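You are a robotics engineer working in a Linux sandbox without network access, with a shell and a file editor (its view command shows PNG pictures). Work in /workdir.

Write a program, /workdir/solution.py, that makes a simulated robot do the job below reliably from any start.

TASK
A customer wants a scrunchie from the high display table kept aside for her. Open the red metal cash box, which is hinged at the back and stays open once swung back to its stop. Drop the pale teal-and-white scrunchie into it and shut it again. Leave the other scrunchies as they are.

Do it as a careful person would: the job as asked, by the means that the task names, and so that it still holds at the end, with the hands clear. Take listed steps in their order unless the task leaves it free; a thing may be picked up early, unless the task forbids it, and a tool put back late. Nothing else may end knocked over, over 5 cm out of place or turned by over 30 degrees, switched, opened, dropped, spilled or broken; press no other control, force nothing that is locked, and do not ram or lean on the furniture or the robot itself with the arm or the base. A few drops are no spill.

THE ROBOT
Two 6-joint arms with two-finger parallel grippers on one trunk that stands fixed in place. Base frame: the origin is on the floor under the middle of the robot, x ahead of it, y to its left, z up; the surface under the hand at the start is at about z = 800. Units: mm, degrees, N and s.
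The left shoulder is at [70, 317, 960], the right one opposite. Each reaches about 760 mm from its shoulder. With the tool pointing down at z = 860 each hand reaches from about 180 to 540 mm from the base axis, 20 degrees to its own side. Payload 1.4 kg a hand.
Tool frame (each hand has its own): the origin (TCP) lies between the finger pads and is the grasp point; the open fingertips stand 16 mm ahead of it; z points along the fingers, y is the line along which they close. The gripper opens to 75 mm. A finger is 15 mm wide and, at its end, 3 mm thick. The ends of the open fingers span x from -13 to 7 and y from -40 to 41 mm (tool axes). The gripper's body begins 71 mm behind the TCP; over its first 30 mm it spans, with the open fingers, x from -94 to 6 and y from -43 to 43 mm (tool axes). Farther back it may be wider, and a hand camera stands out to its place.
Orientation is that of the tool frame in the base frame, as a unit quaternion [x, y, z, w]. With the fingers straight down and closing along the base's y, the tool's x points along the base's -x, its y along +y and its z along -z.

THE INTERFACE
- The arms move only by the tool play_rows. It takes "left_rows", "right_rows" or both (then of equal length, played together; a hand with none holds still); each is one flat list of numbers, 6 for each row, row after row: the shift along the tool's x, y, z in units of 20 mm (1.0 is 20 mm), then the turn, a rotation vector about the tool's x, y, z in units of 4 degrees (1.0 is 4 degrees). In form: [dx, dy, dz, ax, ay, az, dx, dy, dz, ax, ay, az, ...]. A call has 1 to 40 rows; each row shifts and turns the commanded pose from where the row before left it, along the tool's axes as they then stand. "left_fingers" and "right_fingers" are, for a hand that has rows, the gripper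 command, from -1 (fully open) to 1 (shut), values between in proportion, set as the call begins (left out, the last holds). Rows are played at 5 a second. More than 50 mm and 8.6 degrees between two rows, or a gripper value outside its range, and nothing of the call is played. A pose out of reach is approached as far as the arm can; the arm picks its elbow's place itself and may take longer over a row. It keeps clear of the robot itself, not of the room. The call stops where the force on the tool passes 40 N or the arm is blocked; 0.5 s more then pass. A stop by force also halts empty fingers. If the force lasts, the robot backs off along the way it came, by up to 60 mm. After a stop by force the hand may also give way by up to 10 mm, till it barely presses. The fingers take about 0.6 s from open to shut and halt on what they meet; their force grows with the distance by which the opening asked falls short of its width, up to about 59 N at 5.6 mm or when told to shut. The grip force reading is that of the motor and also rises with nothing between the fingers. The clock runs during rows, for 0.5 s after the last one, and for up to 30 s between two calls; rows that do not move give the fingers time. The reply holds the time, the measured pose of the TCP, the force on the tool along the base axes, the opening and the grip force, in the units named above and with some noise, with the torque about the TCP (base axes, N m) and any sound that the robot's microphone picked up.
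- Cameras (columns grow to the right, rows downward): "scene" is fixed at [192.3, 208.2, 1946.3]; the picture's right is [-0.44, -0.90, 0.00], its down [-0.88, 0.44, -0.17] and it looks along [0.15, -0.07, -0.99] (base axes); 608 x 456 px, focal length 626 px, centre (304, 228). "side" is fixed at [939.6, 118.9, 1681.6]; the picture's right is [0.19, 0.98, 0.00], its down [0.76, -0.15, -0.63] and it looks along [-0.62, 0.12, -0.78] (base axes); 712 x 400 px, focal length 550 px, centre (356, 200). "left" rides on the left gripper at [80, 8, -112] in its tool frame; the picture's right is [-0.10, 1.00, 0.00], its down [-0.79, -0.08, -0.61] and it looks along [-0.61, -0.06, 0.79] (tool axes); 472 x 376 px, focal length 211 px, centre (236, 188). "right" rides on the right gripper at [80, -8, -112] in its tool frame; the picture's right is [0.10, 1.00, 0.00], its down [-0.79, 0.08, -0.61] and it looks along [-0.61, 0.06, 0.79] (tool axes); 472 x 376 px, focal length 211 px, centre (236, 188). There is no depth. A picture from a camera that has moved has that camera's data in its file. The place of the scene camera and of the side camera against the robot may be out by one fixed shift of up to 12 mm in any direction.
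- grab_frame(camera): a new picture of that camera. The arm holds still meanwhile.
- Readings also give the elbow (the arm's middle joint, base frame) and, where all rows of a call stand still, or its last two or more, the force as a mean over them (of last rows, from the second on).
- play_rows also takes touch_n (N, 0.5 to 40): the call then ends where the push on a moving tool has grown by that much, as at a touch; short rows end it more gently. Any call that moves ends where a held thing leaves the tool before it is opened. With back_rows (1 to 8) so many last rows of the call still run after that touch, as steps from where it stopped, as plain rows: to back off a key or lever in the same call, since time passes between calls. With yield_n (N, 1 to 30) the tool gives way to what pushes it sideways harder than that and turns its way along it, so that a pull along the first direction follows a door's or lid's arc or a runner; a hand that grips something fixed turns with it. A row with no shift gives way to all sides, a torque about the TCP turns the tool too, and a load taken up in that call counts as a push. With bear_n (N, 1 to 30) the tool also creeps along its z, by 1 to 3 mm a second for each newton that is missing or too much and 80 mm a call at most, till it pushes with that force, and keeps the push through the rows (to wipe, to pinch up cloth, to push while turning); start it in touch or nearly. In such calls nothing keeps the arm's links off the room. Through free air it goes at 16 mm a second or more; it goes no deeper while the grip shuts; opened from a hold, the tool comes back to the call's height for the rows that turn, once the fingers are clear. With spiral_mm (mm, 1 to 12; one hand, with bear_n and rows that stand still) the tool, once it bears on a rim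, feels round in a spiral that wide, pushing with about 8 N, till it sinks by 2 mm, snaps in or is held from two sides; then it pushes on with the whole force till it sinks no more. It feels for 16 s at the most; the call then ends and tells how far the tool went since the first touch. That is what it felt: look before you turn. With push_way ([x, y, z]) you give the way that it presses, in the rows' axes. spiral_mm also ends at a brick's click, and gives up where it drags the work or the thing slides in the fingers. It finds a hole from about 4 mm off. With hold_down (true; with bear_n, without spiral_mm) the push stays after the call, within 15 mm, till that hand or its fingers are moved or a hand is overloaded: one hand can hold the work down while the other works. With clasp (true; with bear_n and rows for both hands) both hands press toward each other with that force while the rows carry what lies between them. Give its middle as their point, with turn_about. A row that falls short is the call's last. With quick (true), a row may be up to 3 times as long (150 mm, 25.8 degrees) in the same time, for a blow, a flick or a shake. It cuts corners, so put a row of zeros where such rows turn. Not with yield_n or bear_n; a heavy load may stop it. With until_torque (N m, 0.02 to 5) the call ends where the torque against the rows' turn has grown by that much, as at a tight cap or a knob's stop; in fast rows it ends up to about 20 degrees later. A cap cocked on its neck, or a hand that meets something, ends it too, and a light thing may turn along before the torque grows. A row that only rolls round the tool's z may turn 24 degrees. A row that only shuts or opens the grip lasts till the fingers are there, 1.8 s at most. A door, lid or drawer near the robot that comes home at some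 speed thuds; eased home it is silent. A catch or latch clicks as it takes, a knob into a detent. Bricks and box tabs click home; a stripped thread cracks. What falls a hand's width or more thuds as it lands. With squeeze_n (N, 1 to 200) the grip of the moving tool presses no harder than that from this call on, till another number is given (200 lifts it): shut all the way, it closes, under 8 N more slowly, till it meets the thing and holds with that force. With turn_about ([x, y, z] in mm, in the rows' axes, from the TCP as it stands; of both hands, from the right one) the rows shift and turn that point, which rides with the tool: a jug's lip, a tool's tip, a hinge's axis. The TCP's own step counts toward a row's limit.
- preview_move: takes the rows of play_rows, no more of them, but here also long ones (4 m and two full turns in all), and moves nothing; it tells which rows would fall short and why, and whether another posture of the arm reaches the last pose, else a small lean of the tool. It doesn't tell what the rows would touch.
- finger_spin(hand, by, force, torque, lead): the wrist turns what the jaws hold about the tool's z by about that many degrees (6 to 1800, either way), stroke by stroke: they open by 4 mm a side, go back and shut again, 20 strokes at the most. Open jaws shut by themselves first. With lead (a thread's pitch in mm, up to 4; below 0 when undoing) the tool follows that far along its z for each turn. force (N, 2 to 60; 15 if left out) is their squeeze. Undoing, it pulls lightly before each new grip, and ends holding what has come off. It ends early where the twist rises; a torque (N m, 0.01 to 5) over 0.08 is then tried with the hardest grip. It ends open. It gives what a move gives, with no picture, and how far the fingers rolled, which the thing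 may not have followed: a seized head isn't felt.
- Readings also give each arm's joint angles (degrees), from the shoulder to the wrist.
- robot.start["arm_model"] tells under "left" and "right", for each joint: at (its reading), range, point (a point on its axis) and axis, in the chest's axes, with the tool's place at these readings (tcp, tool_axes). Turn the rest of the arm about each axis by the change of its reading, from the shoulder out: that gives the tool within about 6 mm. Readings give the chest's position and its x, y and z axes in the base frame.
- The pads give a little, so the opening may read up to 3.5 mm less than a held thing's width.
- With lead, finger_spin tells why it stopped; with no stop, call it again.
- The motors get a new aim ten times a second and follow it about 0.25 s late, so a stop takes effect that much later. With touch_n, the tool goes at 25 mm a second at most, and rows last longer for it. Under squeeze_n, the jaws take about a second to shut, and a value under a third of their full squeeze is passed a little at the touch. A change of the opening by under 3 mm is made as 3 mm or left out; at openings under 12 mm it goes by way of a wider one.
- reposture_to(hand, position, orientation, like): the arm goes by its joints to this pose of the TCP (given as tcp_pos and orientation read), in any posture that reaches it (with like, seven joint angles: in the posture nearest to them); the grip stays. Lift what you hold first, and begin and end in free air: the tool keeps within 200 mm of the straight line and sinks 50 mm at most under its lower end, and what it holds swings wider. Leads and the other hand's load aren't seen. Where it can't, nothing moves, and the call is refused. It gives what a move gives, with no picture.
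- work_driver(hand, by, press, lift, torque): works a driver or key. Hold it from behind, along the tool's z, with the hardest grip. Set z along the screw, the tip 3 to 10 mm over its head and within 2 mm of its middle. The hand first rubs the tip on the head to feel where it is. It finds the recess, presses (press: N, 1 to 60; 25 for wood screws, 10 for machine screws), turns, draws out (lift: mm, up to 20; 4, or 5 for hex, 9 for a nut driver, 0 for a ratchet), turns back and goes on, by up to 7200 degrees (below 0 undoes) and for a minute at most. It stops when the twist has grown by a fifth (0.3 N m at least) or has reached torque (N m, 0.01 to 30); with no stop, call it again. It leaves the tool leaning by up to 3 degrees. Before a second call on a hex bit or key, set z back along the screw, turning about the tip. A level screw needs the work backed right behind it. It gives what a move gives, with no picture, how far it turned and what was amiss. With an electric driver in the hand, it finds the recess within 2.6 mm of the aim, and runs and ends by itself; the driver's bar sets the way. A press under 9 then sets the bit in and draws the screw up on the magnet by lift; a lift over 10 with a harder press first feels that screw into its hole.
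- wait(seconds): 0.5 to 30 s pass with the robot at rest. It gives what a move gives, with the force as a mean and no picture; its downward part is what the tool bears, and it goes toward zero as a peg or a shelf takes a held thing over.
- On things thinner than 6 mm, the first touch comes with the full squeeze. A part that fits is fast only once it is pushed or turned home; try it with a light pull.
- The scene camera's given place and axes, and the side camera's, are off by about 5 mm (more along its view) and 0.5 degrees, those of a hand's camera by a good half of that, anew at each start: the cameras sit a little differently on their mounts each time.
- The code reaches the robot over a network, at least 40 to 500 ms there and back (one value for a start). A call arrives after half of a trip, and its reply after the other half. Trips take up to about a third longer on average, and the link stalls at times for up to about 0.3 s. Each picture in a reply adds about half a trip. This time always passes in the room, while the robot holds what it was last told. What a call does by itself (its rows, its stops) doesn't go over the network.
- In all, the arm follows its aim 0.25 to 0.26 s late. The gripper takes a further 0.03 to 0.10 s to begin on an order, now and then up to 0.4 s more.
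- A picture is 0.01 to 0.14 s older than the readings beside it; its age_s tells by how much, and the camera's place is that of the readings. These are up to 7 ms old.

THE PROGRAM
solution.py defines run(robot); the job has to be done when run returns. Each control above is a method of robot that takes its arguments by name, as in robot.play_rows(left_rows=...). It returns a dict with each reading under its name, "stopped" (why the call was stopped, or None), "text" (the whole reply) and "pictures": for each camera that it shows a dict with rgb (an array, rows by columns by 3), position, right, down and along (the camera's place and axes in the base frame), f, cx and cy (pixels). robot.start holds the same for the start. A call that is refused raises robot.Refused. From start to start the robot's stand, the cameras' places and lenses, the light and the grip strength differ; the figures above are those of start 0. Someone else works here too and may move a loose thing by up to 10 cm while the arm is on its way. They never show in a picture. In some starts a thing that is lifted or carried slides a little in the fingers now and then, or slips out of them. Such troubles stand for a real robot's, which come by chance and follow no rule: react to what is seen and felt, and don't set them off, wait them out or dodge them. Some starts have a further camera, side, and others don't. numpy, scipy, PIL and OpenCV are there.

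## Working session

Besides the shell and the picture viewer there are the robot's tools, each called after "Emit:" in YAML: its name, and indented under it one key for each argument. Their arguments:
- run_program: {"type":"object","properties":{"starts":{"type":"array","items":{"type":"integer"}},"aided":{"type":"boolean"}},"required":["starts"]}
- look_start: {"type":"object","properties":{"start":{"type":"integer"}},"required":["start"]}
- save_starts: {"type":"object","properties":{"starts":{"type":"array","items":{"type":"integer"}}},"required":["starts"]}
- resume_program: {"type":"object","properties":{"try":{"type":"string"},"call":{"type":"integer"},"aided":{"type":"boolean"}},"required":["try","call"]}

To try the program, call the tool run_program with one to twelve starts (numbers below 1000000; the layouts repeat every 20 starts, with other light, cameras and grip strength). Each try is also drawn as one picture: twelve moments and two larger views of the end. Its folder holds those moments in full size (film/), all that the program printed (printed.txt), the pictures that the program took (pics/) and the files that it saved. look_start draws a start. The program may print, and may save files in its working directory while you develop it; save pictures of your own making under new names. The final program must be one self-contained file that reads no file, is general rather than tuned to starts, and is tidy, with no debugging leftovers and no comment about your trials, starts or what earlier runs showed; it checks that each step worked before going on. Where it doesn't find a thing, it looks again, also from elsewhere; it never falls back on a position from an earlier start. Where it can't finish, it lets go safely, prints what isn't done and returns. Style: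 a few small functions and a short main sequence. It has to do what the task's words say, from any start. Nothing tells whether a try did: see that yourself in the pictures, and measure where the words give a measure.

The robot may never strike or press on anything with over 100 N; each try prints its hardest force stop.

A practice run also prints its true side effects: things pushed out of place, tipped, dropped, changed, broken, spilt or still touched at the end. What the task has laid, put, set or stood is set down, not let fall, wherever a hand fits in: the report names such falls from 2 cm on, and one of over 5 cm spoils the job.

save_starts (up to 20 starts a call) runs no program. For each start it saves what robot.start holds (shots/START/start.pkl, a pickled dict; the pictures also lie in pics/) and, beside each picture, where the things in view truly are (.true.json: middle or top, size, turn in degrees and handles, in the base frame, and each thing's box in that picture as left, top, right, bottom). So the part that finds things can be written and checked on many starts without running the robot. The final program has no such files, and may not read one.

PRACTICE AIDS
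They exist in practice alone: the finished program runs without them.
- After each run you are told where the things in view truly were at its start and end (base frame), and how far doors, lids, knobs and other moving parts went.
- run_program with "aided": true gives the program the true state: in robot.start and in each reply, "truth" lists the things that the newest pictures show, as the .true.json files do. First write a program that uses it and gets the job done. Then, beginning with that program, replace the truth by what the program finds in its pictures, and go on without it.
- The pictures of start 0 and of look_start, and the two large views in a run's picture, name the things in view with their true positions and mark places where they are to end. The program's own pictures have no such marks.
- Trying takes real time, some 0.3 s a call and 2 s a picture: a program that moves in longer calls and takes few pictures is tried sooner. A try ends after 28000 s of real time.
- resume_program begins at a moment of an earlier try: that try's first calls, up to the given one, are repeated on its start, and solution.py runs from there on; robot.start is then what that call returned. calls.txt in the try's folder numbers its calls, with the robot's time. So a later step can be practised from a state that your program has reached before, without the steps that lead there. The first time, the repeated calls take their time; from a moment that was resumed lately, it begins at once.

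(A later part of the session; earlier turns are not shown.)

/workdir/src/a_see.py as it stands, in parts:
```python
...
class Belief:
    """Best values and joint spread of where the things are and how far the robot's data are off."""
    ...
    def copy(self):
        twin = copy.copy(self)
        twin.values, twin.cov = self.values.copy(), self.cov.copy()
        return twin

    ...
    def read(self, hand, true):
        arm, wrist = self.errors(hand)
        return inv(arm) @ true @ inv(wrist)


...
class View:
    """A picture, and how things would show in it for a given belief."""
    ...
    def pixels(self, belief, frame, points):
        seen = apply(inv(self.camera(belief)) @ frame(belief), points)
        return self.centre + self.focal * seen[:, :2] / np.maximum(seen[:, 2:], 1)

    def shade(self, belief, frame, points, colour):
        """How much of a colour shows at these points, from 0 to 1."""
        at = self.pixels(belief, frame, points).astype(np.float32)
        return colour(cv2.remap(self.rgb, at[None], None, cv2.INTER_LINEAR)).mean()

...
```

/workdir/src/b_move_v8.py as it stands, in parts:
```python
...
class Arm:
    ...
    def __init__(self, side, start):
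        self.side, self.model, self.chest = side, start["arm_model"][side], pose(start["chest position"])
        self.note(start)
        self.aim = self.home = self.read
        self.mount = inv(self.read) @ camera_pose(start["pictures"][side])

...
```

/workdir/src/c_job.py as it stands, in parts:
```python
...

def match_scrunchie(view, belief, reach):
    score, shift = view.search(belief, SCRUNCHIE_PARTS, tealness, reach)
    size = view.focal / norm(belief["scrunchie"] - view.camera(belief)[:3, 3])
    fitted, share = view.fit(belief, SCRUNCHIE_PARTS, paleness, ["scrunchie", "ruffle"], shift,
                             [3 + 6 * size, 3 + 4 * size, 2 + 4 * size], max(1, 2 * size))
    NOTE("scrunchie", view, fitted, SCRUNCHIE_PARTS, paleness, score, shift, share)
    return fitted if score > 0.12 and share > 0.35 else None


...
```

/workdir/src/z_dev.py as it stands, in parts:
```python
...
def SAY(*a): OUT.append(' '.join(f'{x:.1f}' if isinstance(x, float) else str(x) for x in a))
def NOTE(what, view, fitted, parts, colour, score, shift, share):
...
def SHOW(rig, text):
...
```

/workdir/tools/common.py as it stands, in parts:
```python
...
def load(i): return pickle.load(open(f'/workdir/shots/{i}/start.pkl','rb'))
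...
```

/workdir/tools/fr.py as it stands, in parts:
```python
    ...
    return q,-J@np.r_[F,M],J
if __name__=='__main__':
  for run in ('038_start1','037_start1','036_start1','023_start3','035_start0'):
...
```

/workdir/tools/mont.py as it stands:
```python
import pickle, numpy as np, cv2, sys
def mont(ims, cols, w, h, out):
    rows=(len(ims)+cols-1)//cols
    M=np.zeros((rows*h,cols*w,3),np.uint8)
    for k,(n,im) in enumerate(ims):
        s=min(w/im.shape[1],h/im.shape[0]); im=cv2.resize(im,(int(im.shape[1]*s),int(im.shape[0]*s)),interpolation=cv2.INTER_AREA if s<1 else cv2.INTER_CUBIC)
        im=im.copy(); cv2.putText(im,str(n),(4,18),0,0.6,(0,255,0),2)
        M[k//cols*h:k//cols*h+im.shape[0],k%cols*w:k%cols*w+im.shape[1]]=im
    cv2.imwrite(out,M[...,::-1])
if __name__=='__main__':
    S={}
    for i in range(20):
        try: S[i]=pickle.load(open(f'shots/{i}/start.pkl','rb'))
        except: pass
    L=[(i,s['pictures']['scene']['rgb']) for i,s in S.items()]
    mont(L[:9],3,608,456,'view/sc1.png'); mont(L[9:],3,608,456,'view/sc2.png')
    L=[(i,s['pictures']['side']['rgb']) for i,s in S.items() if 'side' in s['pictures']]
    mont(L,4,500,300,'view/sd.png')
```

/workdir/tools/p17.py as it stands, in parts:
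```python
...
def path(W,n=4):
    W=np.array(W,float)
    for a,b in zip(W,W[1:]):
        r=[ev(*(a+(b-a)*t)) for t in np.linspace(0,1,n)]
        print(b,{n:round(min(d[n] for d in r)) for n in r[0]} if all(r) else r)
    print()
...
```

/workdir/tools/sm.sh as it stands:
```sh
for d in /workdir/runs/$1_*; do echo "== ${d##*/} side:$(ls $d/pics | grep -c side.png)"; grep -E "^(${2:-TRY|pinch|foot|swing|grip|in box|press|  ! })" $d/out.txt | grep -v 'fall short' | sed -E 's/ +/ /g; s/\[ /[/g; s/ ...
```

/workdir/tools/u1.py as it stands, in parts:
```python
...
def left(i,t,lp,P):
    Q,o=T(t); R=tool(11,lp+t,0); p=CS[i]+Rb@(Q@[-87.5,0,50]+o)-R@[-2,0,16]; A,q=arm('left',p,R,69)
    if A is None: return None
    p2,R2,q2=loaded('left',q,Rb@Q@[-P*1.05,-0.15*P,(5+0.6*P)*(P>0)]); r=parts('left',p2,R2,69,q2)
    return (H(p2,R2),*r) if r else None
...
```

Emit:
run_program:
  starts: [16,20,25,26,27,30,31,32]
  aided: true

```text
start 16: the program ran to its end; ended at 201 s after 95 calls; force stops 0; side effects: none; picture: runs/052_start16/film.png
truly, at the start (base frame, mm): scrunchie middle [461.0, 438.0, 971.0], turned -10.0 degrees; cash box middle [422.0, 208.0, 826.0], turned -79.0 degrees; zip pouch middle [467.0, -201.0, 857.0], turned 100.0 degrees; shoe riser middle [479.0, -443.0, 828.0], turned 100.0 degrees; sneaker middle [480.0, -448.0, 904.0], turned 94.0 degrees; scrunchie middle [423.0, 467.0, 943.0], turned -110.0 degrees; scrunchie middle [454.0, 566.0, 943.0], turned -160.0 degrees; quilted handbag middle [449.0, -10.0, 880.0], turned 100.0 degrees; woven shoulder bag middle [401.0, -24.0, 1072.0], turned 100.0 degrees; pedestal tray middle [486.0, 498.0, 873.0], turned 100.0 degrees; sneaker middle [620.0, -436.0, 848.0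], turned 92.0 degrees; scrunchie middle [491.0, 528.0, 971.0], turned -60.0 degrees; sweater on a hanger middle [121.0, 907.0, 941.0], turned 86.0 degrees; visor middle [654.0, -157.0, 836.0], turned 96.0 degrees; sweater on a hanger middle [75.0, 910.0, 941.0], turned 86.0 degrees; scrunchie middle [523.0, 434.0, 943.0], turned 100.0 degrees
truly, at the end (base frame, mm): scrunchie middle [434.0, 205.0, 817.0], turned -52.0 degrees; cash box middle [431.0, 208.0, 827.0], turned -78.0 degrees; scrunchie middle [421.0, 468.0, 943.0], turned -110.0 degrees; scrunchie middle [454.0, 566.0, 943.0], turned -160.0 degrees; zip pouch middle [467.0, -201.0, 857.0], turned 100.0 degrees; scrunchie middle [502.0, 543.0, 971.0], turned -33.0 degrees; pedestal tray middle [486.0, 498.0, 873.0], turned 100.0 degrees; woven shoulder bag middle [401.0, -24.0, 1072.0], turned 100.0 degrees; scrunchie middle [527.0, 429.0, 943.0], turned 99.0 degrees; sneaker middle [480.0, -448.0, 904.0], turned 94.0 degrees; shoe riser middle [479.0, -443.0, 828.0], turned 100.0 degrees; scrunchie middle [550.0, 530.0, 943.0], turned 150.0 degrees; quilted handbag middle [449.0, -13.0, 880.0], turned 100.0 degrees; cash box lid middle [429.0, 208.0, 876.0], turned to -0.0 degrees (shut 0.0, open 105.0)
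truly, parts that move: cash box lid turns from 0 (shut) to 105 (open) degrees: -0 at the start, -0 to 105 on the way, -0 at the end
Done.

start 20: the program ran to its end; ended at 181 s after 105 calls; force stops 0; side effects: none; picture: runs/052_start20/film.png
truly, at the start (base frame, mm): scrunchie middle [426.0, 403.0, 971.0], turned -10.0 degrees; cash box middle [386.0, 172.0, 826.0], turned -79.0 degrees; zip pouch middle [432.0, -236.0, 857.0], turned 100.0 degrees; shoe riser middle [444.0, -478.0, 828.0], turned 100.0 degrees; sneaker middle [445.0, -483.0, 904.0], turned 94.0 degrees; scrunchie middle [387.0, 432.0, 943.0], turned -110.0 degrees; scrunchie middle [418.0, 531.0, 943.0], turned -160.0 degrees; quilted handbag middle [414.0, -46.0, 880.0], turned 100.0 degrees; woven shoulder bag middle [365.0, -59.0, 1072.0], turned 100.0 degrees; pedestal tray middle [451.0, 463.0, 873.0], turned 100.0 degrees; scrunchie middle [456.0, 492.0, 971.0], turned -60.0 degrees; visor middle [618.0, -192.0, 836.0], turned 96.0 degrees; sneaker middle [585.0, -471.0, 848.0], turned 92.0 degrees; sweater on a hanger middle [85.0, 871.0, 941.0], turned 86.0 degrees; scrunchie middle [488.0, 398.0, 943.0], turned 100.0 degrees; scrunchie middle [514.0, 495.0, 943.0], turned 150.0 degrees
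truly, at the end (base frame, mm): scrunchie middle [397.0, 182.0, 817.0], turned -16.0 degrees; cash box middle [396.0, 174.0, 827.0], turned -78.0 degrees; scrunchie middle [387.0, 432.0, 943.0], turned -110.0 degrees; scrunchie middle [418.0, 531.0, 943.0], turned -160.0 degrees; scrunchie middle [456.0, 492.0, 971.0], turned -60.0 degrees; zip pouch middle [432.0, -236.0, 857.0], turned 100.0 degrees; woven shoulder bag middle [365.0, -59.0, 1072.0], turned 100.0 degrees; pedestal tray middle [451.0, 463.0, 873.0], turned 100.0 degrees; scrunchie middle [489.0, 398.0, 943.0], turned 100.0 degrees; scrunchie middle [514.0, 495.0, 943.0], turned 150.0 degrees; sneaker middle [445.0, -483.0, 904.0], turned 94.0 degrees; quilted handbag middle [414.0, -47.0, 880.0], turned 100.0 degrees; shoe riser middle [444.0, -478.0, 828.0], turned 100.0 degrees; cash box lid middle [394.0, 174.0, 876.0], turned to -0.0 degrees (shut 0.0, open 105.0); trucker cap middle [414.0, -24.0, 1292.0], turned 110.0 degrees; visor middle [618.0, -192.0, 836.0], turned 96.0 degrees
truly, parts that move: cash box lid turns from 0 (shut) to 105 (open) degrees: -0 at the start, -0 to 105 on the way, -0 at the end
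Done.

start 25: the program ran to its end; ended at 217 s after 97 calls; force stops 0; side effects: none; picture: runs/052_start25/film.png
truly, at the start (base frame, mm): scrunchie middle [461.0, 438.0, 971.0], turned -10.0 degrees; cash box middle [422.0, 208.0, 826.0], turned -79.0 degrees; zip pouch middle [467.0, -201.0, 857.0], turned 100.0 degrees; shoe riser middle [479.0, -443.0, 828.0], turned 100.0 degrees; sneaker middle [480.0, -448.0, 904.0], turned 94.0 degrees; scrunchie middle [423.0, 467.0, 943.0], turned -110.0 degrees; scrunchie middle [454.0, 566.0, 943.0], turned -160.0 degrees; quilted handbag middle [449.0, -10.0, 880.0], turned 100.0 degrees; woven shoulder bag middle [401.0, -24.0, 1072.0], turned 100.0 degrees; pedestal tray middle [486.0, 498.0, 873.0], turned 100.0 degrees; scrunchie middle [491.0, 528.0, 971.0], turned -60.0 degrees; sneaker middle [620.0, -436.0, 848.0], turned 92.0 degrees; visor middle [654.0, -157.0, 836.0], turned 96.0 degrees; sweater on a hanger middle [121.0, 907.0, 941.0], turned 86.0 degrees; scrunchie middle [523.0, 434.0, 943.0], turned 100.0 degrees; sweater on a hanger middle [75.0, 910.0, 941.0], turned 86.0 degrees
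truly, at the end (base frame, mm): scrunchie middle [428.0, 214.0, 817.0], turned -14.0 degrees; cash box middle [428.0, 209.0, 827.0], turned -78.0 degrees; scrunchie middle [422.0, 468.0, 943.0], turned -110.0 degrees; scrunchie middle [454.0, 566.0, 943.0], turned -160.0 degrees; scrunchie middle [491.0, 528.0, 971.0], turned -60.0 degrees; zip pouch middle [467.0, -201.0, 857.0], turned 100.0 degrees; pedestal tray middle [486.0, 498.0, 873.0], turned 100.0 degrees; woven shoulder bag middle [401.0, -24.0, 1072.0], turned 100.0 degrees; scrunchie middle [523.0, 434.0, 943.0], turned 100.0 degrees; sneaker middle [480.0, -448.0, 904.0], turned 94.0 degrees; shoe riser middle [479.0, -443.0, 828.0], turned 100.0 degrees; scrunchie middle [550.0, 530.0, 943.0], turned 150.0 degrees; cash box lid middle [426.0, 209.0, 876.0], turned to -0.0 degrees (shut 0.0, open 105.0); quilted handbag middle [449.0, -11.0, 880.0], turned 100.0 degrees
truly, parts that move: cash box lid turns from 0 (shut) to 105 (open) degrees: -0 at the start, -0 to 105 on the way, -0 at the end
Done.

start 26: the program ran to its end; ended at 181 s after 92 calls; force stops 0; side effects: none; picture: runs/052_start26/film.png
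truly, at the start (base frame, mm): scrunchie middle [426.0, 403.0, 971.0], turned -10.0 degrees; cash box middle [386.0, 172.0, 826.0], turned -79.0 degrees; zip pouch middle [432.0, -236.0, 857.0], turned 100.0 degrees; shoe riser middle [444.0, -478.0, 828.0], turned 100.0 degrees; sneaker middle [445.0, -483.0, 904.0], turned 94.0 degrees; scrunchie middle [387.0, 432.0, 943.0], turned -110.0 degrees; scrunchie middle [418.0, 531.0, 943.0], turned -160.0 degrees; quilted handbag middle [414.0, -46.0, 880.0], turned 100.0 degrees; woven shoulder bag middle [365.0, -59.0, 1072.0], turned 100.0 degrees; pedestal tray middle [451.0, 463.0, 873.0], turned 100.0 degrees; scrunchie middle [456.0, 492.0, 971.0], turned -60.0 degrees; visor middle [618.0, -192.0, 836.0], turned 96.0 degrees; sneaker middle [585.0, -471.0, 848.0], turned 92.0 degrees; sweater on a hanger middle [85.0, 871.0, 941.0], turned 86.0 degrees; scrunchie middle [488.0, 398.0, 943.0], turned 100.0 degrees; sweater on a hanger middle [40.0, 875.0, 941.0], turned 86.0 degrees
truly, at the end (base frame, mm): scrunchie middle [396.0, 178.0, 817.0], turned -13.0 degrees; cash box middle [394.0, 176.0, 827.0], turned -78.0 degrees; scrunchie middle [387.0, 432.0, 943.0], turned -110.0 degrees; scrunchie middle [418.0, 531.0, 943.0], turned -160.0 degrees; scrunchie middle [456.0, 492.0, 971.0], turned -60.0 degrees; woven shoulder bag middle [365.0, -59.0, 1072.0], turned 100.0 degrees; zip pouch middle [432.0, -236.0, 857.0], turned 100.0 degrees; pedestal tray middle [451.0, 463.0, 873.0], turned 100.0 degrees; scrunchie middle [489.0, 398.0, 943.0], turned 102.0 degrees; scrunchie middle [514.0, 495.0, 943.0], turned 150.0 degrees; quilted handbag middle [414.0, -46.0, 880.0], turned 100.0 degrees;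 sneaker middle [445.0, -483.0, 904.0], turned 94.0 degrees; shoe riser middle [444.0, -478.0, 828.0], turned 100.0 degrees; cash box lid middle [392.0, 176.0, 876.0], turned to -0.0 degrees (shut 0.0, open 105.0); trucker cap middle [414.0, -24.0, 1292.0], turned 110.0 degrees; visor middle [618.0, -192.0, 836.0], turned 96.0 degrees
truly, parts that move: cash box lid turns from 0 (shut) to 105 (open) degrees: -0 at the start, -0 to 105 on the way, -0 at the end
Done.

start 27: the program ran to its end; ended at 178 s after 102 calls; force stops 0; side effects: none; picture: runs/052_start27/film.png
truly, at the start (base frame, mm): scrunchie middle [497.0, 473.0, 971.0], turned -10.0 degrees; cash box middle [457.0, 243.0, 826.0], turned -79.0 degrees; shoe riser middle [514.0, -405.0, 828.0], turned 99.0 degrees; sneaker middle [515.0, -410.0, 904.0], turned 93.0 degrees; zip pouch middle [503.0, -165.0, 857.0], turned 100.0 degrees; sneaker middle [656.0, -400.0, 848.0], turned 92.0 degrees; scrunchie middle [458.0, 502.0, 943.0], turned -110.0 degrees; scrunchie middle [489.0, 601.0, 943.0], turned -160.0 degrees; sweater on a hanger middle [156.0, 942.0, 941.0], turned 86.0 degrees; quilted handbag middle [484.0, 25.0, 880.0], turned 100.0 degrees; sweater on a hanger middle [111.0, 945.0, 941.0], turned 86.0 degrees; visor middle [689.0, -121.0, 836.0], turned 96.0 degrees; pedestal tray middle [521.0, 534.0, 873.0], turned 100.0 degrees; woven shoulder bag middle [436.0, 11.0, 1072.0], turned 100.0 degrees; scrunchie middle [526.0, 563.0, 971.0], turned -60.0 degrees; sweater on a hanger middle [65.0, 949.0, 941.0], turned 86.0 degrees
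truly, at the end (base frame, mm): scrunchie middle [447.0, 251.0, 817.0], turned -16.0 degrees; cash box middle [456.0, 244.0, 827.0], turned -78.0 degrees; scrunchie middle [458.0, 502.0, 943.0], turned -109.0 degrees; scrunchie middle [489.0, 601.0, 943.0], turned -160.0 degrees; scrunchie middle [526.0, 563.0, 971.0], turned -60.0 degrees; zip pouch middle [503.0, -165.0, 857.0], turned 100.0 degrees; pedestal tray middle [521.0, 534.0, 873.0], turned 100.0 degrees; sneaker middle [515.0, -410.0, 904.0], turned 93.0 degrees; scrunchie middle [560.0, 469.0, 943.0], turned 100.0 degrees; shoe riser middle [514.0, -405.0, 828.0], turned 99.0 degrees; cash box lid middle [454.0, 243.0, 876.0], turned to -0.0 degrees (shut 0.0, open 105.0); woven shoulder bag middle [436.0, 11.0, 1072.0], turned 100.0 degrees; scrunchie middle [585.0, 565.0, 943.0], turned 150.0 degrees; quilted handbag middle [484.0, 25.0, 880.0], turned 100.0 degrees
truly, parts that move: cash box lid turns from 0 (shut) to 105 (open) degrees: -0 at the start, -0 to 105 on the way, -0 at the end
Done.

start 30: the program ran to its end; ended at 139 s after 91 calls; force stops 0; side effects: none; picture: runs/052_start30/film.png
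truly, at the start (base frame, mm): scrunchie middle [497.0, 473.0, 971.0], turned -10.0 degrees; cash box middle [457.0, 243.0, 826.0], turned -79.0 degrees; shoe riser middle [515.0, -407.0, 828.0], turned 100.0 degrees; sneaker middle [516.0, -412.0, 904.0], turned 94.0 degrees; zip pouch middle [503.0, -165.0, 857.0], turned 100.0 degrees; sneaker middle [656.0, -400.0, 848.0], turned 92.0 degrees; scrunchie middle [458.0, 502.0, 943.0], turned -110.0 degrees; scrunchie middle [489.0, 601.0, 943.0], turned -160.0 degrees; sweater on a hanger middle [156.0, 942.0, 941.0], turned 86.0 degrees; sweater on a hanger middle [111.0, 945.0, 941.0], turned 86.0 degrees; quilted handbag middle [484.0, 25.0, 880.0], turned 100.0 degrees; visor middle [689.0, -121.0, 836.0], turned 96.0 degrees; pedestal tray middle [521.0, 534.0, 873.0], turned 100.0 degrees; sweater on a hanger middle [65.0, 949.0, 941.0], turned 86.0 degrees; woven shoulder bag middle [436.0, 11.0, 1072.0], turned 100.0 degrees; scrunchie middle [526.0, 563.0, 971.0], turned -60.0 degrees
truly, at the end (base frame, mm): scrunchie middle [451.0, 250.0, 817.0], turned -17.0 degrees; cash box middle [456.0, 242.0, 827.0], turned -79.0 degrees; shoe riser middle [515.0, -407.0, 828.0], turned 100.0 degrees; sneaker middle [516.0, -412.0, 904.0], turned 94.0 degrees; zip pouch middle [503.0, -165.0, 857.0], turned 100.0 degrees; scrunchie middle [458.0, 504.0, 943.0], turned -110.0 degrees; sneaker middle [656.0, -400.0, 848.0], turned 92.0 degrees; scrunchie middle [489.0, 601.0, 943.0], turned -160.0 degrees; scrunchie middle [526.0, 563.0, 971.0], turned -60.0 degrees; quilted handbag middle [484.0, 25.0, 880.0], turned 100.0 degrees; visor middle [689.0, -121.0, 836.0], turned 96.0 degrees; woven shoulder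 bag middle [436.0, 11.0, 1072.0], turned 100.0 degrees; pedestal tray middle [521.0, 534.0, 873.0], turned 100.0 degrees; scrunchie middle [559.0, 469.0, 943.0], turned 100.0 degrees; cash box lid middle [453.0, 242.0, 876.0], turned to -0.0 degrees (shut 0.0, open 105.0); scrunchie middle [585.0, 565.0, 943.0], turned 150.0 degrees
truly, parts that move: cash box lid turns from 0 (shut) to 105 (open) degrees: -0 at the start, -0 to 105 on the way, -0 at the end
Done.

start 31: the program ran to its end; ended at 183 s after 93 calls; force stops 0; side effects: none; picture: runs/052_start31/film.png
truly, at the start (base frame, mm): scrunchie middle [458.0, 441.0, 971.0], turned -12.0 degrees; cash box middle [422.0, 208.0, 826.0], turned -79.0 degrees; zip pouch middle [467.0, -201.0, 857.0], turned 100.0 degrees; shoe riser middle [479.0, -443.0, 828.0], turned 100.0 degrees; sneaker middle [480.0, -448.0, 904.0], turned 94.0 degrees; scrunchie middle [421.0, 471.0, 943.0], turned -113.0 degrees; scrunchie middle [456.0, 569.0, 943.0], turned -162.0 degrees; quilted handbag middle [449.0, -10.0, 880.0], turned 100.0 degrees; pedestal tray middle [486.0, 501.0, 873.0], turned 97.0 degrees; woven shoulder bag middle [401.0, -24.0, 1072.0], turned 100.0 degrees; scrunchie middle [492.0, 529.0, 971.0], turned -63.0 degrees; sneaker middle [620.0, -436.0, 848.0], turned 92.0 degrees; visor middle [654.0, -157.0, 836.0], turned 96.0 degrees; sweater on a hanger middle [121.0, 907.0, 941.0], turned 86.0 degrees; scrunchie middle [519.0, 434.0, 943.0], turned 97.0 degrees; sweater on a hanger middle [75.0, 910.0, 941.0], turned 86.0 degrees
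truly, at the end (base frame, mm): scrunchie middle [433.0, 217.0, 817.0], turned -25.0 degrees; cash box middle [433.0, 210.0, 827.0], turned -79.0 degrees; scrunchie middle [420.0, 476.0, 943.0], turned -109.0 degrees; scrunchie middle [456.0, 569.0, 943.0], turned -162.0 degrees; scrunchie middle [495.0, 533.0, 971.0], turned -58.0 degrees; zip pouch middle [467.0, -201.0, 857.0], turned 100.0 degrees; pedestal tray middle [486.0, 501.0, 873.0], turned 97.0 degrees; woven shoulder bag middle [401.0, -24.0, 1072.0], turned 100.0 degrees; scrunchie middle [527.0, 430.0, 942.0], turned 93.0 degrees; sneaker middle [480.0, -448.0, 904.0], turned 94.0 degrees; shoe riser middle [479.0, -443.0, 828.0], turned 100.0 degrees; scrunchie middle [551.0, 529.0, 943.0], turned 147.0 degrees; cash box lid middle [431.0, 209.0, 876.0], turned to -0.0 degrees (shut 0.0, open 105.0); quilted handbag middle [449.0, -10.0, 880.0], turned 100.0 degrees
truly, parts that move: cash box lid turns from 0 (shut) to 105 (open) degrees: -0 at the start, -0 to 105 on the way, -0 at the end
Done.

start 32: the program ran to its end; ended at 174 s after 96 calls; force stops 0; side effects: none; picture: runs/052_start32/film.png
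truly, at the start (base frame, mm): scrunchie middle [497.0, 473.0, 971.0], turned -10.0 degrees; cash box middle [457.0, 243.0, 826.0], turned -79.0 degrees; shoe riser middle [515.0, -407.0, 828.0], turned 100.0 degrees; sneaker middle [516.0, -412.0, 904.0], turned 94.0 degrees; zip pouch middle [503.0, -165.0, 857.0], turned 100.0 degrees; sneaker middle [656.0, -400.0, 848.0], turned 92.0 degrees; scrunchie middle [458.0, 502.0, 943.0], turned -110.0 degrees; sweater on a hanger middle [156.0, 942.0, 941.0], turned 86.0 degrees; scrunchie middle [489.0, 601.0, 943.0], turned -160.0 degrees; sweater on a hanger middle [111.0, 945.0, 941.0], turned 86.0 degrees; quilted handbag middle [484.0, 25.0, 880.0], turned 100.0 degrees; sweater on a hanger middle [65.0, 949.0, 941.0], turned 86.0 degrees; visor middle [689.0, -121.0, 836.0], turned 96.0 degrees; woven shoulder bag middle [436.0, 11.0, 1072.0], turned 100.0 degrees; pedestal tray middle [521.0, 534.0, 873.0], turned 100.0 degrees; scrunchie middle [526.0, 563.0, 971.0], turned -60.0 degrees
truly, at the end (base frame, mm): scrunchie middle [448.0, 251.0, 817.0], turned -5.0 degrees; cash box middle [457.0, 245.0, 827.0], turned -79.0 degrees; scrunchie middle [457.0, 502.0, 943.0], turned -110.0 degrees; scrunchie middle [489.0, 601.0, 943.0], turned -160.0 degrees; scrunchie middle [526.0, 563.0, 971.0], turned -60.0 degrees; zip pouch middle [503.0, -165.0, 857.0], turned 100.0 degrees; pedestal tray middle [521.0, 534.0, 873.0], turned 100.0 degrees; sneaker middle [516.0, -412.0, 904.0], turned 94.0 degrees; scrunchie middle [559.0, 469.0, 943.0], turned 100.0 degrees; woven shoulder bag middle [436.0, 11.0, 1072.0], turned 100.0 degrees; shoe riser middle [515.0, -407.0, 828.0], turned 100.0 degrees;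 cash box lid middle [455.0, 244.0, 876.0], turned to -0.0 degrees (shut 0.0, open 105.0); scrunchie middle [585.0, 565.0, 943.0], turned 150.0 degrees; quilted handbag middle [484.0, 25.0, 880.0], turned 100.0 degrees
truly, parts that move: cash box lid turns from 0 (shut) to 105 (open) degrees: -0 at the start, -0 to 105 on the way, -0 at the end
Done.
```

```bash
cd /workdir; cp src/c_job.py src/c_job_v10.py; sh tools/sm.sh 052 'TRY|pinch|foot|  ! ' 60 | sed 's/foot //g; s/TRY[^|]*/T/g'; for d in 052_start16 052_start31 051_start18; do echo == $d;  sed -n '/^TRY put/,/^over/p' runs/$d/out.txt | grep -v 'fall short' | sed -E 's/ +/ /g; s/\[ /[/g' | cut -c1-120; done
```

```text
== 052_start16 side:3
T|pinch 69.6 [-83.8 -1. 55. ]|0.07 0.1|0.04 0.2|1.00 10.5|1.00 10.4|0.98 19.1| ! 50 stopped in row 37 (left hand): the held thing left the|T| ! 76 stopped in row 7 (left hand): the force on the tool ch|T| ! 89 heard: click|
== 052_start20 side:3
T|pinch 69.7 [-87.5 0.4 56.2]|0.04 0.1|0.16 0.1|0.17 0.1|0.14 0.2|0.10 0.2|0.10 0.2|0.13 0.2|0.10 0.2|0.07 0.2|1.00 19.7|1.00 18.3|T|T| ! 99 heard: click|
== 052_start25 side:3
T|pinch 69.7 [-86.3 0.7 56.4]|0.02 0.1|0.04 0.3|0.99 10.5|1.00 10.4|0.99 18.1|T|T| ! 91 heard: click|
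== 052_start26 side:3
T|pinch 69.9 [-86.7 1. 55.7]|0.09 0.1|0.13 0.6|1.00 10.9|1.00 11.0|1.00 18.2|T|T| ! 86 heard: click|
== 052_start27 side:3
T|pinch 69.6 [-86. 1. 55.]|0.22 0.1|0.14 0.2|0.18 0.2|1.00 11.6|1.00 11.9|1.00 18.1|T| ! 82 stopped in row 7 (left hand): the force on the tool ch|T| ! 96 heard: click|
== 052_start30 side:4
T|pinch 69.8 [-87.6 0.8 56.1]|1.00 10.1|1.00 10.1|1.00 17.8| ! 31 stopped in row 38 (left hand): the held thing left the|T| ! 45 left hand OOR: row 4 (row 4: joint 4 at its end (1 is | ! 49 left hand OOR: row 5 (row 5: joint 4 at its end (1 is |T|T| ! 85 heard: click|
== 052_start31 side:3
T|pinch 69.7 [-86.6 0.3 54.9]|0.06 0.1|0.05 0.2|0.04 0.2|1.00 11.1|1.00 11.4|1.00 18.8|T|T| ! 87 heard: click|
== 052_start32 side:3
T|pinch 69.7 [-85.7 -0. 56.2]|0.09 0.2|0.07 0.2|0.05 0.2|1.00 11.5|1.00 17.9|T| ! 77 stopped in row 1 (left hand): the force on the tool ch|T| ! 88 heard: click|
== 052_start16
TRY put the teal scrunchie into it
 fit14 scr scene 0.31 [-84 -48] sh 0.86 [-0.1] err [22.4 31.8 -88. ]
 fit15 scr side 0.31 [12 -24] sh 0.93 [-5.6] err [-2.3 1.5 3.8]
pitch 68
 fit16 scr left 0.33 [0 4] sh 0.89 [2.] err [6.4 2.4 4.6]
 fit17 scr left 0.30 [0 12] sh 0.45 [0.7] err [16.6 1.1 8.2]
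 fit18 scr left 0.37 [4 -4] sh 0.55 [0.9] err [17.1 2.2 6.1]
servo [1.1 1.7 -6.2] [0. 0. 0.]
 fit19 scr left 0.39 [0 0] sh 0.66 [1.2] err [18.7 2.7 4.9]
servo [1.2 -0.7 1.9] [0.4 1.3 -4.1]
down [-1.4 -27.7 -0.8] [1.6 -0.2 4.8]
grip 16.8
lift 13.3
 fit20 box left 0.48 [1.4] sh 0.88 tilt 0.0 lid 106.5/105.0 err [-8.4 1.4 0. 1.7]
over l [-9.1 -20.9 53.5] F[0.1 -0.8 2.8] w12.6 box [9.7 -2.4 1. ] 1.0 0 lid 105.0
== 052_start31
TRY put the teal scrunchie into it
 fit12 scr scene 0.25 [-60 -72] sh 0.86 [-0.1] err [23.1 35. -69. ]
 fit13 scr side 0.43 [-4 -28] sh 0.93 [-4.2] err [-0.4 0.9 6.4]
pitch 73
 fit14 scr left 0.36 [4 8] sh 0.81 [1.5] err [12.4 4.7 -5.4]
 fit15 scr left 0.43 [12 0] sh 0.74 [-5.7] err [0. 8.3 7. ]
 fit16 scr left 0.41 [8 0] sh 0.78 [-5.5] err [1.1 9.9 5. ]
servo [2. 2.7 3.6] [0. 0. 0.]
down [-3.8 -30.2 -5.2] [3.7 0.8 2.1]
grip 22.4
lift 16.5
 fit17 box left 0.53 [1.3] sh 0.82 tilt -0.0 lid 105.8/105.0 err [-2. -1.2 4.3 -0.3]
over l [-5.2 -21.8 54. ] F[0.7 -0.3 2.3] w15.4 box [12.2 -0.3 1. ] 0.0 0 lid 105.0
== 051_start18
TRY put the teal scrunchie into it
 fit12 scr scene 0.36 [-92 -28] sh 0.98 [0.1] err [-14.8 -2.3 21.1]
 fit13 scr side 0.37 [-4 12] sh 0.97 [0.9] err [-6.6 0.9 6. ]
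pitch 73
 fit14 scr left 0.37 [20 0] sh 0.94 [2.] err [-8.2 17.4 4.6]
 fit15 scr left 0.34 [0 0] sh 0.95 [4.7] err [-2. 15.3 3.6]
 fit16 scr left 0.32 [-4 24] sh 0.97 [3.9] err [-4.2 13.6 6.7]
servo [-2.9 -1.1 4.8] [0. 0. 0.]
down [-1.8 -27.1 -11.4] [5.6 2.5 2.8]
grip 23.6
lift 17.6
 fit17 box left 0.52 [1.4] sh 0.92 tilt 0.0 lid 106.4/105.0 err [-2. -7.3 3.2 0.2]
over l [-3.9 -20.3 52.5] F[-1.1 -0. 2.2] w15.1 box [4.6 1.8 1. ] 4.0 0 lid 105.0
```

```bash
cd /workdir; cat > tools/v4.py <<'E'
# true motion of the scrunchies during the pick
import pickle, numpy as np, sys
from scipy.spatial.transform import Rotation
np.set_printoptions(precision=0, suppress=True, linewidth=200)
log=pickle.load(open(f'runs/{sys.argv[1]}/log.pkl','rb'))
first=[t for t in log[0]['truth'] if t['name']=='scrunchie']
last=None
for k,r in enumerate(log):
    if 'left_tcp_pos' not in r: continue
    S=[t for t in r.get('truth',[]) if t['name']=='scrunchie']
    if r['left_tcp_pos'][1]<340 or k<30 or not S: continue
    S.sort(key=lambda t:(round(t['centre'][2]/20)<48,t['centre'][1]))
    print(k,np.array(r['left_tcp_pos']),'w',r['left_width'],' | '.join(f"{np.array(t['centre'])} {t['yaw']:.0f} {t['tilt']:.0f}" for t in S[:4]))
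E
python3 tools/v4.py 052_start16; python3 tools/v4.py 052_start31
```

```text
56 [ 211.  465. 1046.] w 75.0 [461. 438. 971.] -10 1 | [491. 528. 971.] -60 1 | [523. 434. 943.] 100 0 | [423. 467. 943.] -110 0
62 [ 410.  476. 1058.] w 54.0 [461. 438. 971.] -10 1 | [491. 528. 971.] -60 1 | [523. 434. 943.] 100 0 | [423. 467. 943.] -110 0
64 [ 438.  399. 1053.] w 54.0 [461. 438. 971.] -10 1 | [491. 528. 971.] -60 1 | [523. 434. 943.] 100 0 | [423. 467. 943.] -110 0
66 [ 473.  410. 1020.] w 54.0 [461. 438. 971.] -10 1 | [491. 528. 971.] -60 1 | [523. 434. 943.] 100 0 | [423. 467. 943.] -110 0
68 [ 474.  413. 1010.] w 54.0 [461. 438. 971.] -10 1 | [491. 528. 971.] -60 1 | [523. 434. 943.] 100 0 | [423. 467. 943.] -110 0
70 [481. 415. 989.] w 54.0 [462. 439. 970.] -10 5 | [491. 528. 971.] -60 1 | [523. 434. 942.] 100 1 | [422. 467. 943.] -110 0
71 [485. 416. 983.] w 16.8 [487. 446. 969.] -55 5 | [502. 543. 971.] -33 0 | [528. 430. 942.] 98 1 | [420. 468. 943.] -110 0
72 [ 469.  412. 1036.] w 13.3 [ 472.  439. 1020.] -55 6 | [502. 543. 971.] -33 0 | [527. 429. 943.] 99 0 | [421. 468. 943.] -110 0
95 [ 211.  477. 1038.] w 75.0 [502. 543. 971.] -33 0 | [434. 205. 817.] -52 0 | [527. 429. 943.] 99 0 | [421. 468. 943.] -110 0
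57 [ 218.  469. 1045.] w 75.0 [458. 441. 971.] -12 1 | [492. 529. 971.] -63 1 | [519. 434. 943.] 97 0 | [421. 471. 943.] -113 0
62 [ 430.  480. 1057.] w 54.9 [458. 441. 971.] -12 1 | [492. 529. 971.] -63 1 | [519. 434. 943.] 97 0 | [421. 471. 943.] -113 0
64 [ 455.  407. 1049.] w 54.9 [458. 441. 971.] -12 1 | [492. 529. 971.] -63 1 | [519. 434. 943.] 97 0 | [421. 471. 943.] -113 0
66 [ 469.  413. 1008.] w 54.9 [458. 441. 971.] -12 1 | [492. 529. 971.] -63 1 | [519. 434. 943.] 97 0 | [421. 471. 943.] -113 0
68 [472. 417. 984.] w 54.9 [459. 442. 971.] -12 2 | [492. 529. 971.] -63 1 | [520. 434. 943.] 97 0 | [421. 472. 943.] -113 0
69 [473. 419. 982.] w 22.4 [468. 447. 970.] -23 1 | [495. 533. 971.] -58 1 | [527. 430. 942.] 93 0 | [420. 476. 943.] -109 0
70 [ 466.  416. 1043.] w 16.5 [ 463.  446. 1029.] -25 3 | [495. 533. 971.] -58 1 | [527. 430. 942.] 93 0 | [420. 476. 943.] -109 0
93 [ 214.  469. 1043.] w 75.0 [495. 533. 971.] -58 1 | [433. 217. 817.] -25 0 | [527. 430. 942.] 93 0 | [420. 476. 943.] -109 0
```

```bash
cd /workdir; python3 -c "
import sys; sys.path.insert(0,'tools')
from mont import mont; import cv2
L=['052_start16/fit016','052_start16/fit017','052_start16/fit019','052_start31/fit014','052_start31/fit015','052_start31/fit016']
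mont([(n[4:],cv2.imread('runs/'+n+'.jpg')[20:470,200:780,::-1]) for n in L],3,580,450,'view/scr.png')"
```

```text
(no output)
```

View /workdir/view/scr.png

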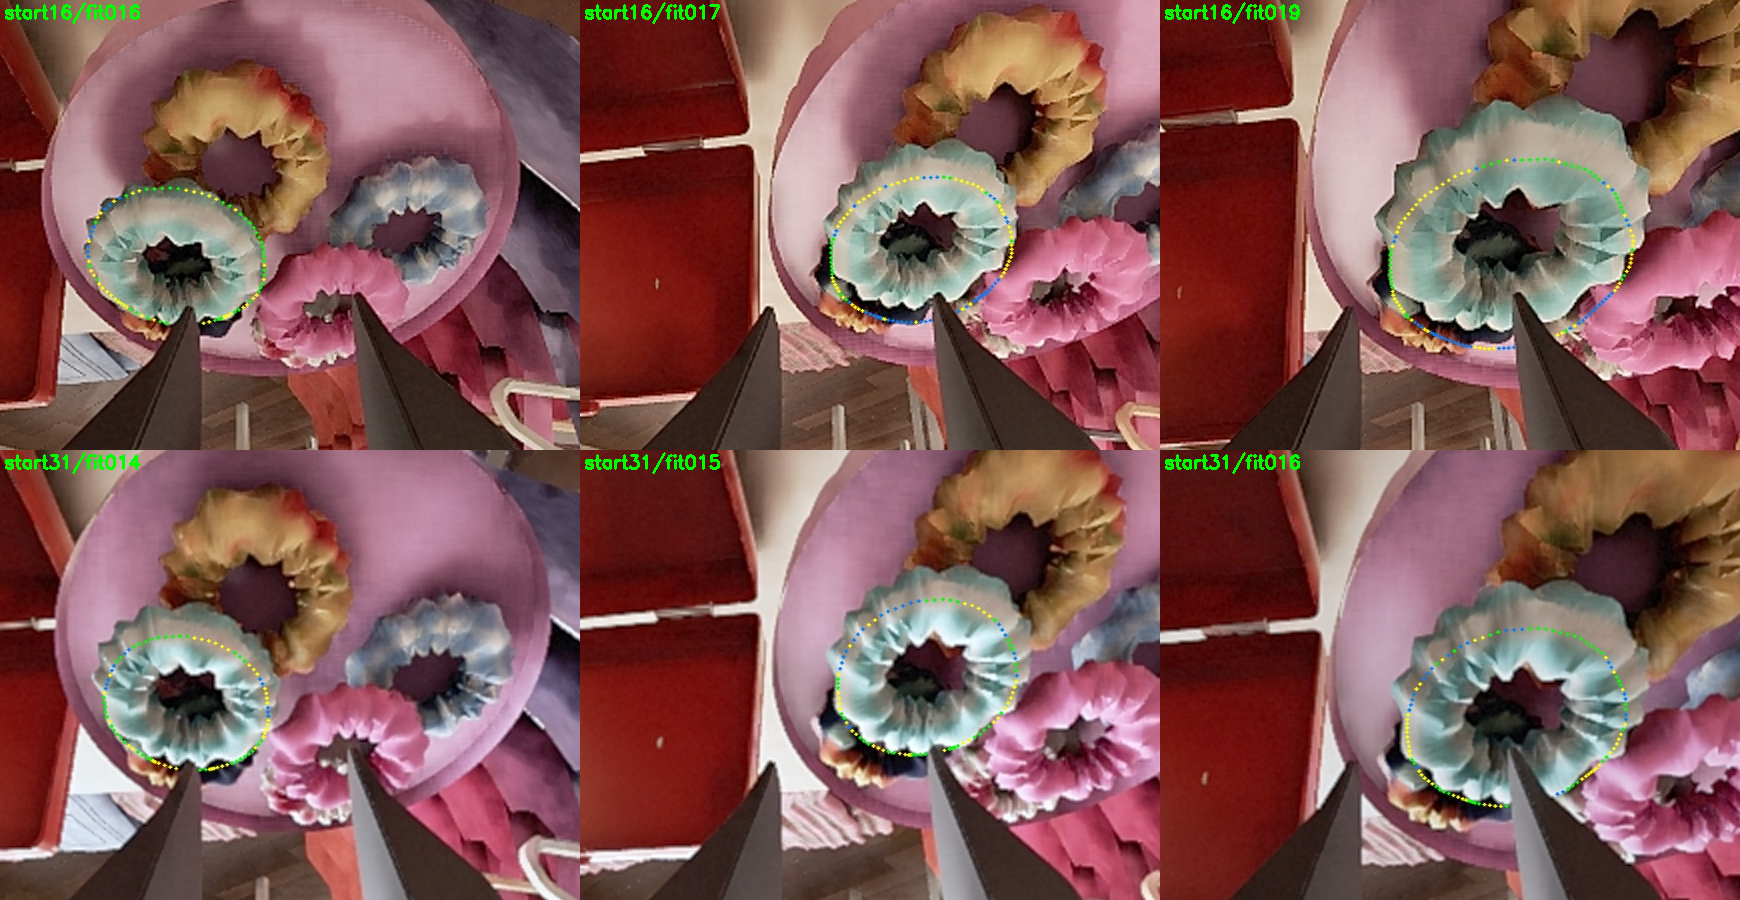

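```bash
cd /workdir; cat > tools/w1.py <<'E'
# replays logged runs and stores (view, prior) at each scrunchie match
import pickle, numpy as np, glob, sys, os, copy
def harvest(d, job):
    log=pickle.load(open(d+'/log.pkl','rb'))
    G={'__name__':'m'}
    see=open('src/a_see_v10.py').read()
    if job=='v9': see=see.replace("def shade(self, belief, frame, points, colour):","def shade(self, belief, points, colour):\n        frame=lambda _: np.eye(4)")
    exec(see+open('src/b_move_v8.py').read()+open(f'src/c_job_{job}.py').read(),G)
    G.update(SAY=lambda *a:None,SHOW=lambda *a:None,NOTE=lambda *a:None,TRUTH={},print=lambda *a:None)
    class R:
        Refused=KeyError; start=log[0]; k=0
        def __getattr__(s,n):
            def f(**kw): R.k+=1; return log[R.k]
            return f
    out=[]; old=G['match_scrunchie']; state={}
    oldview=G['Rig'].view
    def view(self,cam):
        v=oldview(self,cam); state.update(k=R.k,width=self.left.width,read=self.left.read.copy(),mount=self.left.mount.copy()); return v
    G['Rig'].view=view
    def m(view,belief,reach):
        res=old(view,belief,reach)
        truth=[t for r in log[:R.k+1] for t in r.get('truth',[]) if t['name']=='scrunchie']
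        out.append(dict(run=d,k=state['k'],name=view.name,pic=log[state['k']]['pictures'][view.name],width=state['width'],read=state['read'],mount=state['mount'],values=belief.values.copy(),cov=belief.cov.copy(),reach=reach,old=None if res is None else res['scrunchie'].copy(),truth=log[state['k']].get('truth')))
        return res
    G['match_scrunchie']=m
    try: G['run'](R())
    except Exception as e: print(d,'ERR',repr(e))
    print(d,len(out),R.k,len(log)); return out
from multiprocessing import Pool
jobs=[(d,j) for r,j in (('050','v8'),('051','v9'),('052','v10')) for d in sorted(glob.glob(f'runs/{r}_*'))]
with Pool(4) as p: res=p.starmap(harvest,jobs)
pickle.dump([r for r in res if r],open('view/scr.pkl','wb'))
E
cp src/a_see.py src/a_see_v10.py; nproc; time python3 tools/w1.py
```

```text
2
runs/050_start13 7 95 96
runs/050_start14 6 81 82
runs/051_start20 7 132 133
runs/051_start21 7 111 112
runs/050_start10 6 81 82
runs/050_start11 6 89 90
runs/051_start18 6 87 88
runs/051_start19 6 102 103
runs/052_start25 6 97 98
runs/052_start26 6 92 93
runs/050_start8 6 93 94
runs/050_start9 6 86 87
runs/051_start22 6 98 99
runs/051_start24 6 105 106
runs/052_start27 6 102 103
runs/052_start30 12 91 92
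runs/051_start16 0 88 89
runs/051_start17 6 103 104
runs/052_start16 7 95 96
runs/052_start20 6 105 106
runs/052_start31 6 93 94
runs/052_start32 6 96 97
real	5m8.635s
user	9m55.446s
sys	0m5.331s
```

```bash
cd /workdir; cat > tools/w2.py <<'E'
import pickle, numpy as np, sys, types
sys.path.insert(0,'tools'); from mont import mont
exec(open('src/a_see.py').read())
np.set_printoptions(precision=1, suppress=True, linewidth=200)
RUNS=pickle.load(open('view/scr.pkl','rb'))
def mk(e):
    arm=types.SimpleNamespace(width=e['width'],mount=e['mount'],side='left',read=e['read'])
    v=View(e['name'],e['pic'],arm if e['name']=='left' else None,None if e['name']=='left' else arm)
    b=Belief(); b.values=e['values'].copy(); b.cov=e['cov'].copy(); return v,b
def truth(run):
    log=pickle.load(open(run[0]['run']+'/log.pkl','rb'))
    S=[t for t in log[0]['truth'] if t['name']=='scrunchie' and t['centre'][2]>960]
    return np.array(min(S,key=lambda t:t['centre'][1])['centre'],float)
if __name__=='__main__':
    ims=[]
    for run in RUNS:
        e=[e for e in run if e['name']=='left'][1]; v,b=mk(e); b['scrunchie']=truth(run)
        c=v.pixels(b,Belief.scrunchie,[(0,0,0)])[0].astype(int)
        crop=np.pad(v.rgb,((80,80),(80,80),(0,0)))[c[1]:c[1]+160,c[0]:c[0]+160]
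        ims.append((e['run'][5:8]+e['run'][14:],crop.astype(np.uint8)))
    mont(ims,7,240,240,'view/scr.png')
E
python3 tools/w2.py
```

```text
(no output)
```

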